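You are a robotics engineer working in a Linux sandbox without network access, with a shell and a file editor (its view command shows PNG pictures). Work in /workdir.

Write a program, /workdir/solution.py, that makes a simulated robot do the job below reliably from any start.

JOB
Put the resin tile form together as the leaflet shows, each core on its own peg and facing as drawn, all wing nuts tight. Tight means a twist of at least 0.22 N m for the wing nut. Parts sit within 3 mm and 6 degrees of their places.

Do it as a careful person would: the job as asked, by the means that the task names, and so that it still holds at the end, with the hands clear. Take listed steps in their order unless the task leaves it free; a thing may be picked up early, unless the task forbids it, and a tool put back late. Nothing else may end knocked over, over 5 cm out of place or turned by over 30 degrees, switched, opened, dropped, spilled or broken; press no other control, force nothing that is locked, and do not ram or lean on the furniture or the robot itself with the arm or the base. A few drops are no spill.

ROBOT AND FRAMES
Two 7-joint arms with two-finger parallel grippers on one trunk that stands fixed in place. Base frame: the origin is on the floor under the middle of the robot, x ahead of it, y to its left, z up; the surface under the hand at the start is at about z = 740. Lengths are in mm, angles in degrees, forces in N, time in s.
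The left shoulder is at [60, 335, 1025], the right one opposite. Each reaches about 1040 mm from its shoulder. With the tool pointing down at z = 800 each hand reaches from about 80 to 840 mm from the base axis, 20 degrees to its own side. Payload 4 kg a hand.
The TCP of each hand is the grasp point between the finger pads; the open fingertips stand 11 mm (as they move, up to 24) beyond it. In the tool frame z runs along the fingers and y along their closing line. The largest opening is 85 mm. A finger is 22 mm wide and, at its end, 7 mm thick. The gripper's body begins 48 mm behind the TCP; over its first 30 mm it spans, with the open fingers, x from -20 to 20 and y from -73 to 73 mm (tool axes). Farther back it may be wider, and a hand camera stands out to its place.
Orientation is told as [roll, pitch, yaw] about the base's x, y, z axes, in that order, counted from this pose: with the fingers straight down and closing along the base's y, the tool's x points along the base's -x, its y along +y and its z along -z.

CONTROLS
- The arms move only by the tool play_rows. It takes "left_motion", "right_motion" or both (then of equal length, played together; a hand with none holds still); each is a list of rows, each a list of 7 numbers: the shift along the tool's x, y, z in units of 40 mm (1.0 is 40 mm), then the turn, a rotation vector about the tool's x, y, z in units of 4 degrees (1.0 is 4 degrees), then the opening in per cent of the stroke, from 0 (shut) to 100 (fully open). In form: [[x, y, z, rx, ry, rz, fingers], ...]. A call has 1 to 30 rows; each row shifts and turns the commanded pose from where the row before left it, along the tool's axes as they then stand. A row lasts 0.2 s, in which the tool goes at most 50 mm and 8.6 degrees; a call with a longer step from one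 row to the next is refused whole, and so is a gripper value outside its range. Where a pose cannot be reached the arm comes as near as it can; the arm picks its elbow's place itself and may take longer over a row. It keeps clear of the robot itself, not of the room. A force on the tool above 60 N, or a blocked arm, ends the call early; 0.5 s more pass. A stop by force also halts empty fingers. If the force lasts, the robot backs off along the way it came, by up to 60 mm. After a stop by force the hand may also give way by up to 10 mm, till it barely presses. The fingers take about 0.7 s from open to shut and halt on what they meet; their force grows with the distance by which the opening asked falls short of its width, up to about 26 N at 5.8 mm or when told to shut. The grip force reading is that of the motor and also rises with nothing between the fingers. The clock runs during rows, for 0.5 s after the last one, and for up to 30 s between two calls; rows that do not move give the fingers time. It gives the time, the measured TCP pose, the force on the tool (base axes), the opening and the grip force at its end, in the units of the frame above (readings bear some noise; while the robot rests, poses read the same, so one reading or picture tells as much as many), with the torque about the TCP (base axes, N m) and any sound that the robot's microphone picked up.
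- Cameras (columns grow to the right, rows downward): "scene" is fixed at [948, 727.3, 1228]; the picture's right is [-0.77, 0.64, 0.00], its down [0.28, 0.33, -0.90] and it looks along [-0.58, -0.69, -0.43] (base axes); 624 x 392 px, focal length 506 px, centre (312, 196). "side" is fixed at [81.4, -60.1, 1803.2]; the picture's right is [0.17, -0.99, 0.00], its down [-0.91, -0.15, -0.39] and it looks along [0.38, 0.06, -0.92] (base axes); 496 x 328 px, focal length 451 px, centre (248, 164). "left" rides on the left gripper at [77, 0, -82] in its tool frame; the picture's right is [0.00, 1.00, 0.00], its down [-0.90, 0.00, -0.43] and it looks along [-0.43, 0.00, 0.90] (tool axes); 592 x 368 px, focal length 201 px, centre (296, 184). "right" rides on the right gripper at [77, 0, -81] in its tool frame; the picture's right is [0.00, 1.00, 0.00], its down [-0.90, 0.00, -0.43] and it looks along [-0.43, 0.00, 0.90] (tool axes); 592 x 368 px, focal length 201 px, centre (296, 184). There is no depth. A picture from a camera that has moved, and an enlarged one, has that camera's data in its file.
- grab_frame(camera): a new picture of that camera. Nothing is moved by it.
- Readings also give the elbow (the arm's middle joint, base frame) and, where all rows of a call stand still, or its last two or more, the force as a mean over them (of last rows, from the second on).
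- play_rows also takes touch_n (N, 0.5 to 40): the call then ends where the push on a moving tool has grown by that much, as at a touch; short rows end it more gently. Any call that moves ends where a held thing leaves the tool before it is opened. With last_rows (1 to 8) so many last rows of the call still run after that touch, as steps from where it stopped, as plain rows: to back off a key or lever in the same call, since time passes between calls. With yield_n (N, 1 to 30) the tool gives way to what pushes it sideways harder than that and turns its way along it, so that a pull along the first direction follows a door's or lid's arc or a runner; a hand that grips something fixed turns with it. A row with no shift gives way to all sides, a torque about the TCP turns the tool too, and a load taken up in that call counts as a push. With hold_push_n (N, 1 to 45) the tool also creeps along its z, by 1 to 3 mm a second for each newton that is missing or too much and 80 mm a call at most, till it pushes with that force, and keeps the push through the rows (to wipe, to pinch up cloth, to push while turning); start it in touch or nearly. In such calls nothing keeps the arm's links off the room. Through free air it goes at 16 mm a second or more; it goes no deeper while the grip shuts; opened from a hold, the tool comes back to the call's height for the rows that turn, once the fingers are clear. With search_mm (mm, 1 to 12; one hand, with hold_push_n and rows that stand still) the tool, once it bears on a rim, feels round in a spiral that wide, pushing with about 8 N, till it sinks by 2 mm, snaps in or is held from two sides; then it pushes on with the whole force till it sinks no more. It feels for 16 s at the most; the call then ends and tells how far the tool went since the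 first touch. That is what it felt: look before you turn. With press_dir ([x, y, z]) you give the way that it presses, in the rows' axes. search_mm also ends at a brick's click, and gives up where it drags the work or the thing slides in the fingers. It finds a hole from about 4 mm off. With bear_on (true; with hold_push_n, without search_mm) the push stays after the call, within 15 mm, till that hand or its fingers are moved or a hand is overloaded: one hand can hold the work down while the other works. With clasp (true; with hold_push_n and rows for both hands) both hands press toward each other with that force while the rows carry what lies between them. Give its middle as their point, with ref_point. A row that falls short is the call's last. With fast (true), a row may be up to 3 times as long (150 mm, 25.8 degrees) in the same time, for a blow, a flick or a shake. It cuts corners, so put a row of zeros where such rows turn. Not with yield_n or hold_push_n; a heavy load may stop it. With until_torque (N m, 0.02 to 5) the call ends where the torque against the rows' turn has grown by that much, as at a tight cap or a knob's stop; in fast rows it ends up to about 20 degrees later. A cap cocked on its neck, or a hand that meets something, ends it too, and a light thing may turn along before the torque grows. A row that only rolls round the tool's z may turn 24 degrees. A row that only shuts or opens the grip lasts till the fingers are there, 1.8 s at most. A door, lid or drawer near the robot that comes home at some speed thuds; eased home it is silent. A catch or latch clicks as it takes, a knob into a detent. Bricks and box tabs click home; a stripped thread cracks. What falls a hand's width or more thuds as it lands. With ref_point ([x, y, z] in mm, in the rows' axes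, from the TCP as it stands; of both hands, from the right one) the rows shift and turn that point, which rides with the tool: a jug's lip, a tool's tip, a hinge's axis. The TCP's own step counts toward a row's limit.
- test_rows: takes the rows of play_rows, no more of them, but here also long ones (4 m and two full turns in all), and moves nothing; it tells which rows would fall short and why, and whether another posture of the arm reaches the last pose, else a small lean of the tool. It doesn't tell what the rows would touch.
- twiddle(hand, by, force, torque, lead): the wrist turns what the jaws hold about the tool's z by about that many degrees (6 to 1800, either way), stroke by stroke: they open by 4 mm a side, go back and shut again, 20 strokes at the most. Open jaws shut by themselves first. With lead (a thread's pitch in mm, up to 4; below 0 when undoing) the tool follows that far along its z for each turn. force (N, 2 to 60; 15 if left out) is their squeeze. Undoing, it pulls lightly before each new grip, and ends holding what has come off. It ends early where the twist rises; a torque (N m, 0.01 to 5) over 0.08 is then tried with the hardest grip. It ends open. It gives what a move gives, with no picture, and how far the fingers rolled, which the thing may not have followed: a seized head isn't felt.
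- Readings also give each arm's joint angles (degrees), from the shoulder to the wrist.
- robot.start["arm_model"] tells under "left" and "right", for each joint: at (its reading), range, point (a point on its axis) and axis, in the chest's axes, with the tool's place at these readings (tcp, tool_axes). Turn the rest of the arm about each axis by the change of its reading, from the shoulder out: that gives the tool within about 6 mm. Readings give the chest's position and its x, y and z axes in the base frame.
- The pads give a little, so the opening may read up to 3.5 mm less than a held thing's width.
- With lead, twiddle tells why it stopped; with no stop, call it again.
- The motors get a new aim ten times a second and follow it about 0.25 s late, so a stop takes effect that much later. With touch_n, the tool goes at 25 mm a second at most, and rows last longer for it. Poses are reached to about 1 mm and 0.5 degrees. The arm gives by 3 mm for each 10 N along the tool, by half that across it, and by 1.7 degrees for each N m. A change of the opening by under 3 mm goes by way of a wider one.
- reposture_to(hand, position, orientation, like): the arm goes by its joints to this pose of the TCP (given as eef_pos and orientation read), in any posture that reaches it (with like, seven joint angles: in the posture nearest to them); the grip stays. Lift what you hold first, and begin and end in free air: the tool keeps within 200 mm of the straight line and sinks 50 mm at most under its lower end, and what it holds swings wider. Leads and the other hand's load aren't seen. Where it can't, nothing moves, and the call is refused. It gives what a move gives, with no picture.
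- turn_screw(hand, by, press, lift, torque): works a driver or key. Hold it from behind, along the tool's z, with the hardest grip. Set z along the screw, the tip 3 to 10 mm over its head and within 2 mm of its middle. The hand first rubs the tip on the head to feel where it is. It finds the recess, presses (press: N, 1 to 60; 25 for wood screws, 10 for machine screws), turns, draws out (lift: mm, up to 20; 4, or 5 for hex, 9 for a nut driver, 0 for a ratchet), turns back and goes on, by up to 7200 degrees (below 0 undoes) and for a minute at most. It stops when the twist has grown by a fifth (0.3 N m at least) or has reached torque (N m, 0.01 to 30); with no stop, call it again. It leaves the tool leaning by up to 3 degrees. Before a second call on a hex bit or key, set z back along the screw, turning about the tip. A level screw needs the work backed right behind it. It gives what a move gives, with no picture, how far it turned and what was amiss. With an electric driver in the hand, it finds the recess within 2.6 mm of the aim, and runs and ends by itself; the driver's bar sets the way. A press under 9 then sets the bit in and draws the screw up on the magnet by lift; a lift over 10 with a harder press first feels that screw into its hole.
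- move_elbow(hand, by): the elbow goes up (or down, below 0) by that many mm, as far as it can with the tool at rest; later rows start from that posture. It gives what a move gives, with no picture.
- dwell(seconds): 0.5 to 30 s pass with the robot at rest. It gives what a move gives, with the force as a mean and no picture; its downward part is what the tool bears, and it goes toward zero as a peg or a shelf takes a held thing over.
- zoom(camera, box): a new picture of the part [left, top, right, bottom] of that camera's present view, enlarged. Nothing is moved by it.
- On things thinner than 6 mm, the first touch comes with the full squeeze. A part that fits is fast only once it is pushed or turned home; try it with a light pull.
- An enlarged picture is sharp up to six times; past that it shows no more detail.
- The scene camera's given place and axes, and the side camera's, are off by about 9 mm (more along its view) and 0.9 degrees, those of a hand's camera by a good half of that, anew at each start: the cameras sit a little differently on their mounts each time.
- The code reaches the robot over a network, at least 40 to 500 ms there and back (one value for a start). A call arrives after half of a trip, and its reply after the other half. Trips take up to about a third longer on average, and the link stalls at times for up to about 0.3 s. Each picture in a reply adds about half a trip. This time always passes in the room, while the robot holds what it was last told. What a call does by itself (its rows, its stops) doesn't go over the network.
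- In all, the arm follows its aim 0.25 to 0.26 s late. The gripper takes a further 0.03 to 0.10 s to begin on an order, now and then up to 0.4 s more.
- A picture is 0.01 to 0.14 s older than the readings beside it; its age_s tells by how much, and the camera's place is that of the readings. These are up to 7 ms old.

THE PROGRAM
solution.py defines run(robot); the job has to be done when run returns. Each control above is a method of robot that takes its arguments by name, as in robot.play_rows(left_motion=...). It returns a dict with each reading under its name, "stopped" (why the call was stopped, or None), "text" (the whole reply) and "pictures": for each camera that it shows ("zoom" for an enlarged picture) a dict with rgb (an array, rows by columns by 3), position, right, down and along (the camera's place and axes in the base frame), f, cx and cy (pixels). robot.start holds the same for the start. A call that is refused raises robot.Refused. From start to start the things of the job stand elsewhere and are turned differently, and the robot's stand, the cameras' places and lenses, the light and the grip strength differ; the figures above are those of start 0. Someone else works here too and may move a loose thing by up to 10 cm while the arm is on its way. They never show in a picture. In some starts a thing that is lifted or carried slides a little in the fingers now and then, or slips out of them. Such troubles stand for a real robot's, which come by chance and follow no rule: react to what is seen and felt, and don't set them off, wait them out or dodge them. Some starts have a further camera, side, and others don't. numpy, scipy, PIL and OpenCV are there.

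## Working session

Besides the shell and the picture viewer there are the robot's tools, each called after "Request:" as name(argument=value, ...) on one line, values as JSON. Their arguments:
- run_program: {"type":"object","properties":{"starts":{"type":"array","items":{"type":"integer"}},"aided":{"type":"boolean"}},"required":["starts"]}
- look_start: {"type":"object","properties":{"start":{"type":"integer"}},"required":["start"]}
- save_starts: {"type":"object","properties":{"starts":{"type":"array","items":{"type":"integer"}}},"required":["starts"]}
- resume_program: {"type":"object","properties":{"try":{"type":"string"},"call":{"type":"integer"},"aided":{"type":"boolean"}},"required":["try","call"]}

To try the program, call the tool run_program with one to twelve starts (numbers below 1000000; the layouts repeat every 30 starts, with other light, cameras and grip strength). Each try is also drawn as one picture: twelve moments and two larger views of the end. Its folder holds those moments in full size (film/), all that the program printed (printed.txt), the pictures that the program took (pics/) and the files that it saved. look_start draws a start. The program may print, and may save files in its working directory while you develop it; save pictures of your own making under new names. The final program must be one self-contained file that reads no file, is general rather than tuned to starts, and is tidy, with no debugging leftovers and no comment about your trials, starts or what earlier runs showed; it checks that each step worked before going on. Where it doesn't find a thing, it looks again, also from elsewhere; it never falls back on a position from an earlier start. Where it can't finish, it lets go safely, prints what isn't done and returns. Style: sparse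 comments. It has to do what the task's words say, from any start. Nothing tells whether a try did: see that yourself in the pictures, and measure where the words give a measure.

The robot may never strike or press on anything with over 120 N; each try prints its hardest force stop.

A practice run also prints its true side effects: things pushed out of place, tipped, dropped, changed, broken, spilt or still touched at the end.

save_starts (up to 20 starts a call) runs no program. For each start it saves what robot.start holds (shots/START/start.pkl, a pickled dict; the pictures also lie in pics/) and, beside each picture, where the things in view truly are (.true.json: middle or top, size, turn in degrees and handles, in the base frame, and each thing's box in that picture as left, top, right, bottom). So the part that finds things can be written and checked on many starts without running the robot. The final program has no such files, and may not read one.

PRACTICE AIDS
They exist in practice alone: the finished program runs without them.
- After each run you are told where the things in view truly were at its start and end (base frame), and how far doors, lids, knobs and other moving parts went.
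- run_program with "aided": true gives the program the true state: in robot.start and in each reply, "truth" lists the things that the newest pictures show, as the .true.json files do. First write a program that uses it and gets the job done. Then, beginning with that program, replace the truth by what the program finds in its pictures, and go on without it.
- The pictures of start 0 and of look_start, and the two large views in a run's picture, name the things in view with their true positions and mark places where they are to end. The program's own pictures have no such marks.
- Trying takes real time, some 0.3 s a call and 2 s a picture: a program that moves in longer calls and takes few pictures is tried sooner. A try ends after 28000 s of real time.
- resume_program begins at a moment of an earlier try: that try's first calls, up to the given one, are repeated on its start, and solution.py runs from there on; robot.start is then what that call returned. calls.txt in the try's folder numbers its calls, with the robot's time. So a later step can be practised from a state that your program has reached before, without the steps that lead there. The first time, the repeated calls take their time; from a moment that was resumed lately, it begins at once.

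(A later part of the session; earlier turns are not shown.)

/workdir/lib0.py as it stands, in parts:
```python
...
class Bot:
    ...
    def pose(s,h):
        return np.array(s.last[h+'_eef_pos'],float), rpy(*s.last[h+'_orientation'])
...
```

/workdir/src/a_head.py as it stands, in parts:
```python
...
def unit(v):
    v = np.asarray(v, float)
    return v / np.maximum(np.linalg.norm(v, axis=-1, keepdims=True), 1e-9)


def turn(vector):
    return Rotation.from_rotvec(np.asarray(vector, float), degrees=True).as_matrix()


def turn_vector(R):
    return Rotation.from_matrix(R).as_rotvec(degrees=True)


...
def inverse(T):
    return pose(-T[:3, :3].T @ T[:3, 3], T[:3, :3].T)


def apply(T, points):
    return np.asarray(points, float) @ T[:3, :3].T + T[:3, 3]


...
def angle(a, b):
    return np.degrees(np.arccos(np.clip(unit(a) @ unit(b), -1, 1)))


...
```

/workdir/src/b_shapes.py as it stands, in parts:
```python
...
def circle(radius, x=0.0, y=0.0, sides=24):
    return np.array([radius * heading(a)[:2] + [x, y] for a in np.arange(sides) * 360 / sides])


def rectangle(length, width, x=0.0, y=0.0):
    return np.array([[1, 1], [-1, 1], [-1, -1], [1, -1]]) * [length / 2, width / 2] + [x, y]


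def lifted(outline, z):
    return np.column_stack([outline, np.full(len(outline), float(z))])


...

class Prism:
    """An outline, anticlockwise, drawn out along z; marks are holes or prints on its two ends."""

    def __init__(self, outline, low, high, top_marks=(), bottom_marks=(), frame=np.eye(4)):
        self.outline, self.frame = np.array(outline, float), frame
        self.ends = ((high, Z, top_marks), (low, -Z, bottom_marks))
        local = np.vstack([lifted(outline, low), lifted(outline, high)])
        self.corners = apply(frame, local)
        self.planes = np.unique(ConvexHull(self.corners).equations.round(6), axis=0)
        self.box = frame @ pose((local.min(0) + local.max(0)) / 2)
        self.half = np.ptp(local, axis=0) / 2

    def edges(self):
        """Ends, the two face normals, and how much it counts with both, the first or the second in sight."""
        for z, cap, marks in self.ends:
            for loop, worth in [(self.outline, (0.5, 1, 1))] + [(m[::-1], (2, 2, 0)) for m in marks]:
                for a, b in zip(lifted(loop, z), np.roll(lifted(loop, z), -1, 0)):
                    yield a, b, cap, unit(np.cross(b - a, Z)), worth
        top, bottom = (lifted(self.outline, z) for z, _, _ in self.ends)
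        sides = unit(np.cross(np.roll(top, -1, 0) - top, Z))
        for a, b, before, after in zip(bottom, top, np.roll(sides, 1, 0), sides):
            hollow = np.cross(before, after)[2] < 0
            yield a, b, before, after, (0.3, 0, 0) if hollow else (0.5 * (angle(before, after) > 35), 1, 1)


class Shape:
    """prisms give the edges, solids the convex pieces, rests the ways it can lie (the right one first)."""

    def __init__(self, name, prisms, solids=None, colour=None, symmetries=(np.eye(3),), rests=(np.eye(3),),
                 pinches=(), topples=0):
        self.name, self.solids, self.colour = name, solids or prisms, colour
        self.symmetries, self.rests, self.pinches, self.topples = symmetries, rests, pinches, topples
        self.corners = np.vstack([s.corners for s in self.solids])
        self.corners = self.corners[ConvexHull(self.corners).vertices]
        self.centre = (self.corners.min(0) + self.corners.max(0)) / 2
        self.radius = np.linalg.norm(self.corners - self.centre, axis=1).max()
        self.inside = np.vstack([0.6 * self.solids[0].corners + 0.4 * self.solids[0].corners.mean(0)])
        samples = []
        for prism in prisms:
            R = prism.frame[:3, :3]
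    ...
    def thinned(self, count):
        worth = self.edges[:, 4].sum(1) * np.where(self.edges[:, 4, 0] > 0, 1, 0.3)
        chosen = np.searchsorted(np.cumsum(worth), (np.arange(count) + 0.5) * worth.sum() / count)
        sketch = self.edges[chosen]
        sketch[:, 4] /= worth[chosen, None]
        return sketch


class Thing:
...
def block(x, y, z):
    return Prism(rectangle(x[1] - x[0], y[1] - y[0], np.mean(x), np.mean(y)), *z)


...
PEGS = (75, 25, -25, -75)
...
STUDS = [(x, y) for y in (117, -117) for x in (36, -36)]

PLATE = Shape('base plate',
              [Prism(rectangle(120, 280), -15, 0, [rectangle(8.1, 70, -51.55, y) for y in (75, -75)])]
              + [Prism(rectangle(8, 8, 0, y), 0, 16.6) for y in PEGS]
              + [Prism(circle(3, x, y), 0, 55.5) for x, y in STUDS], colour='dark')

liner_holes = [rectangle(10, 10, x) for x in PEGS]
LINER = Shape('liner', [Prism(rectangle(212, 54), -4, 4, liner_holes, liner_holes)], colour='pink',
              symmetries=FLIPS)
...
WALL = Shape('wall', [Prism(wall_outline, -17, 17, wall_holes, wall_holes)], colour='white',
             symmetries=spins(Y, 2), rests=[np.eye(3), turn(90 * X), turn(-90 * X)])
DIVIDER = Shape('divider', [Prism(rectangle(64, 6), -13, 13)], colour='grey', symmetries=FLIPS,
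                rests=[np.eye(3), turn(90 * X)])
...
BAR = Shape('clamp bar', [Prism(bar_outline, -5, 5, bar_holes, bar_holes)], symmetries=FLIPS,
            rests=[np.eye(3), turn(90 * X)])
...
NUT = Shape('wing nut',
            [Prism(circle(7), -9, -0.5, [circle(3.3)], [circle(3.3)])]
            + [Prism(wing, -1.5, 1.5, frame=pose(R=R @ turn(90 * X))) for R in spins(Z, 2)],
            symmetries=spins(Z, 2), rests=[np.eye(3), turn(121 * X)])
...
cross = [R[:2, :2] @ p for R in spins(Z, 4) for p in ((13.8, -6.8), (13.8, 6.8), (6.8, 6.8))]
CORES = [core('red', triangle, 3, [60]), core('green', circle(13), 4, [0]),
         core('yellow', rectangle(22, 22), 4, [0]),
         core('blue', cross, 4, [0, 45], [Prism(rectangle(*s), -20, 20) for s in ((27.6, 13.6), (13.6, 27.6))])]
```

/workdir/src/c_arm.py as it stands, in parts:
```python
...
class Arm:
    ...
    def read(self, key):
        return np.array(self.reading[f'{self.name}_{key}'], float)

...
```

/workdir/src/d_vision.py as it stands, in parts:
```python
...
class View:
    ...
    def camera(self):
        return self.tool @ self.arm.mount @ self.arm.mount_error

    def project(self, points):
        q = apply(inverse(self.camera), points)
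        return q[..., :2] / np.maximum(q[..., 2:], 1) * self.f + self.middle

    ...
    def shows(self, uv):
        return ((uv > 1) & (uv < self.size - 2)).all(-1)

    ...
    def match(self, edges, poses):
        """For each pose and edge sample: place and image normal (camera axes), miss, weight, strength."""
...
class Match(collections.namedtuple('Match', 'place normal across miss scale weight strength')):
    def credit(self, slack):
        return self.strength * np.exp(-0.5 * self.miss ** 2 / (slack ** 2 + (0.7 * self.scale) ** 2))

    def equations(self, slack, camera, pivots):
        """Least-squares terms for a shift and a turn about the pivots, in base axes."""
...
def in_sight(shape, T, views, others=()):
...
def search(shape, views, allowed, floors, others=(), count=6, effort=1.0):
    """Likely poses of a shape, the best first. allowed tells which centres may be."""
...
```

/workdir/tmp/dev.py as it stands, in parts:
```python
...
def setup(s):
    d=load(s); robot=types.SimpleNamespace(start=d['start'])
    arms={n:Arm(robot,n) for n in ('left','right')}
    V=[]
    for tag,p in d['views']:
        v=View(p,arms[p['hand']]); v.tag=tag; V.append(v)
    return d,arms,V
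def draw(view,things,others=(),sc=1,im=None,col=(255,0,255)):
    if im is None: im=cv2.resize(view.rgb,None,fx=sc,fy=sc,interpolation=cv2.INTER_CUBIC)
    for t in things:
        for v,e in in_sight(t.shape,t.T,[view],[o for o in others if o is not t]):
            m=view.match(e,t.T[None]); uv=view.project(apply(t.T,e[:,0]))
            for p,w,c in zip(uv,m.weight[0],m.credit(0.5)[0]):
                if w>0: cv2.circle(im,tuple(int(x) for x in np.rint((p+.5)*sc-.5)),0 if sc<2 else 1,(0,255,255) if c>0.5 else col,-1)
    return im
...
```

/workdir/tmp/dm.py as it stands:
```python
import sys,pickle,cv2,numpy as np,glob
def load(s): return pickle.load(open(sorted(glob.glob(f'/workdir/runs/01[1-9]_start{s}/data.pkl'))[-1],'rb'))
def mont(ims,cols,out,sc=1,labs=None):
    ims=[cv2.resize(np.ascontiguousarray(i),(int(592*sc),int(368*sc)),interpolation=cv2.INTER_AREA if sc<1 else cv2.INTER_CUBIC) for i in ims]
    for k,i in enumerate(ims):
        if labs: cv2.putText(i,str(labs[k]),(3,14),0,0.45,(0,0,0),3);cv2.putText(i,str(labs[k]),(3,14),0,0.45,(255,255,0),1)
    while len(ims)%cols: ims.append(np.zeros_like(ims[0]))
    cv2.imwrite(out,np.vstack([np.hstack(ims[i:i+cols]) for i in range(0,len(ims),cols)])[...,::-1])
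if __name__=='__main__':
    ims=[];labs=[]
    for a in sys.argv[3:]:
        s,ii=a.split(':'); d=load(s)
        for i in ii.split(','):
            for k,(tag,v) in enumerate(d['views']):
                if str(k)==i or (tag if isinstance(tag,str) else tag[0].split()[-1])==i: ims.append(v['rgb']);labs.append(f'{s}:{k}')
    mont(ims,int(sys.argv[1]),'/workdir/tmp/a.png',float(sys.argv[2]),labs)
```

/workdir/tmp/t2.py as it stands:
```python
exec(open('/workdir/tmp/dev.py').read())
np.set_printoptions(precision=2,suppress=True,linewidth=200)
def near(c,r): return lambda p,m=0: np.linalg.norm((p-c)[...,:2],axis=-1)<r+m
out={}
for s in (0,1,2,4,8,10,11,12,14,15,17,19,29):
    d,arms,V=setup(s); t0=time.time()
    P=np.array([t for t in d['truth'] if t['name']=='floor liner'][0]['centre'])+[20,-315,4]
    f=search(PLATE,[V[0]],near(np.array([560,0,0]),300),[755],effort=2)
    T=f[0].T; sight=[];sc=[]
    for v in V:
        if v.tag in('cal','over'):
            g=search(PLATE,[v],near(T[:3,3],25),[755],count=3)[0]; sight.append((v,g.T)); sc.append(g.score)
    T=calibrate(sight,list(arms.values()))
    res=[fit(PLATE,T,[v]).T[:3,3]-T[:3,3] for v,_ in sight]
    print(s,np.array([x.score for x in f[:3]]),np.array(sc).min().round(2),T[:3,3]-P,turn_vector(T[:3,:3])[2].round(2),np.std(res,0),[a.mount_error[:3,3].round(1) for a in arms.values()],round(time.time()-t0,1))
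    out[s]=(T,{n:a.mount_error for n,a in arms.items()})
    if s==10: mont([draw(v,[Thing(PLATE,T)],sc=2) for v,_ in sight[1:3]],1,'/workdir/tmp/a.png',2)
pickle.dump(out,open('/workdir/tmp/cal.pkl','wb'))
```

View /workdir/tmp/a.png

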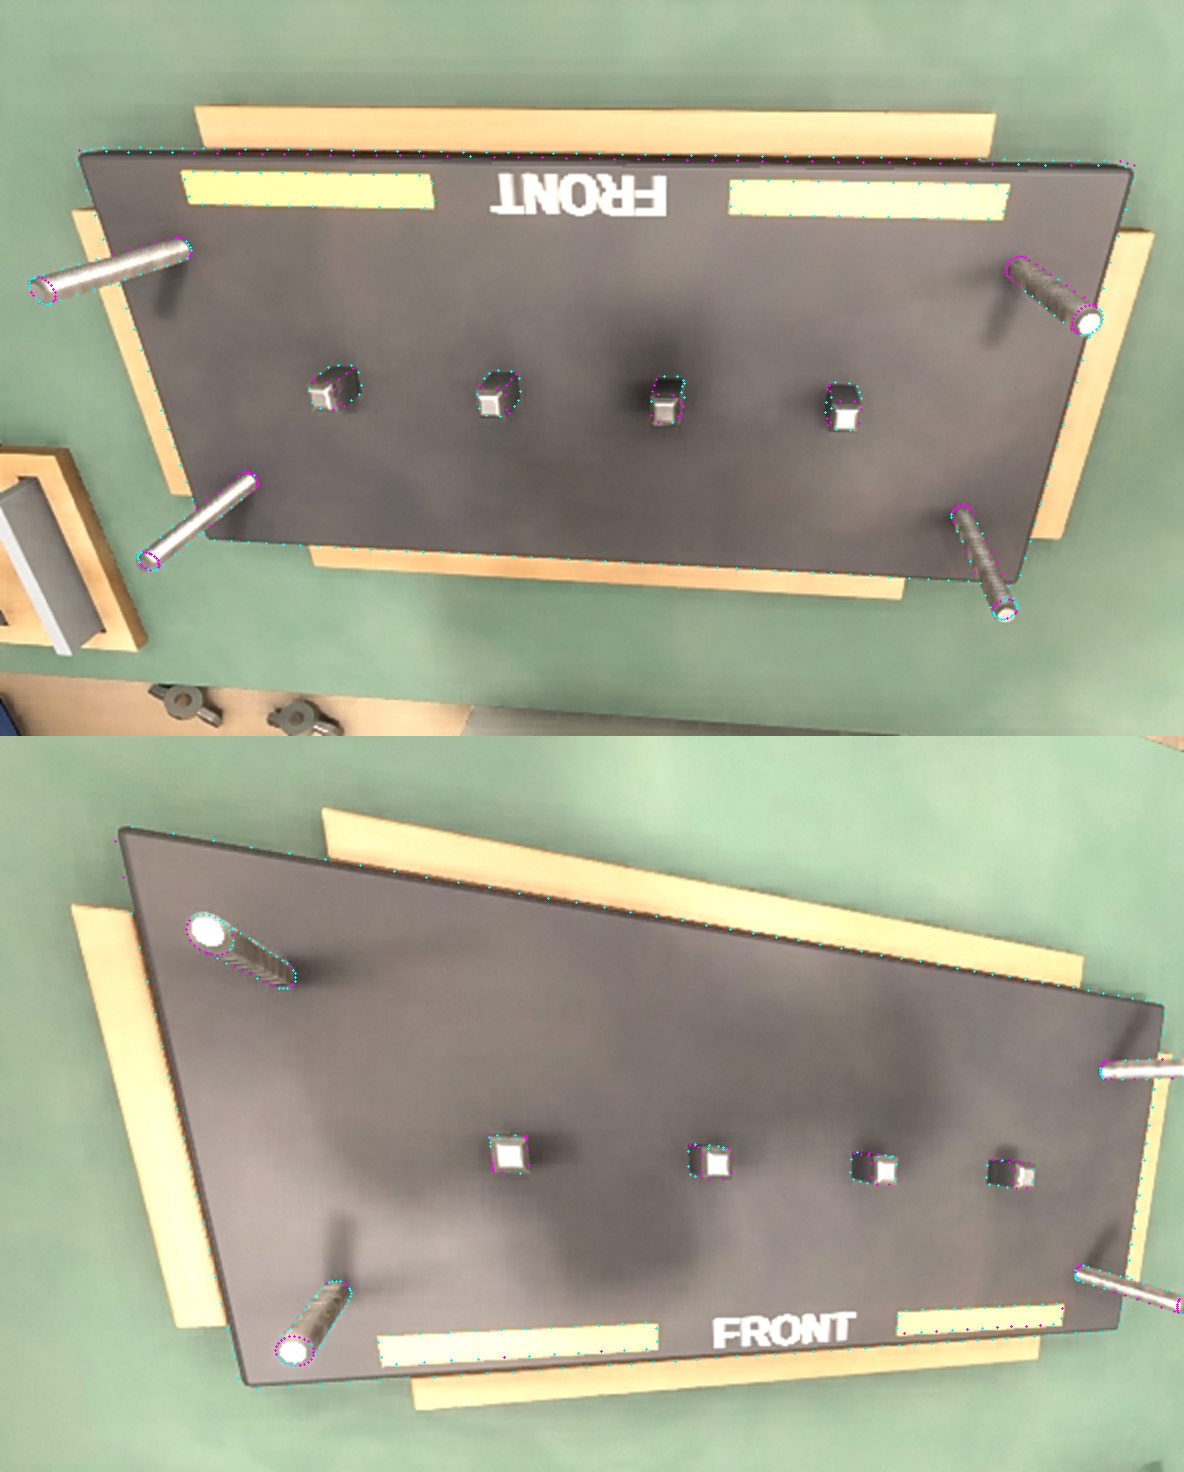

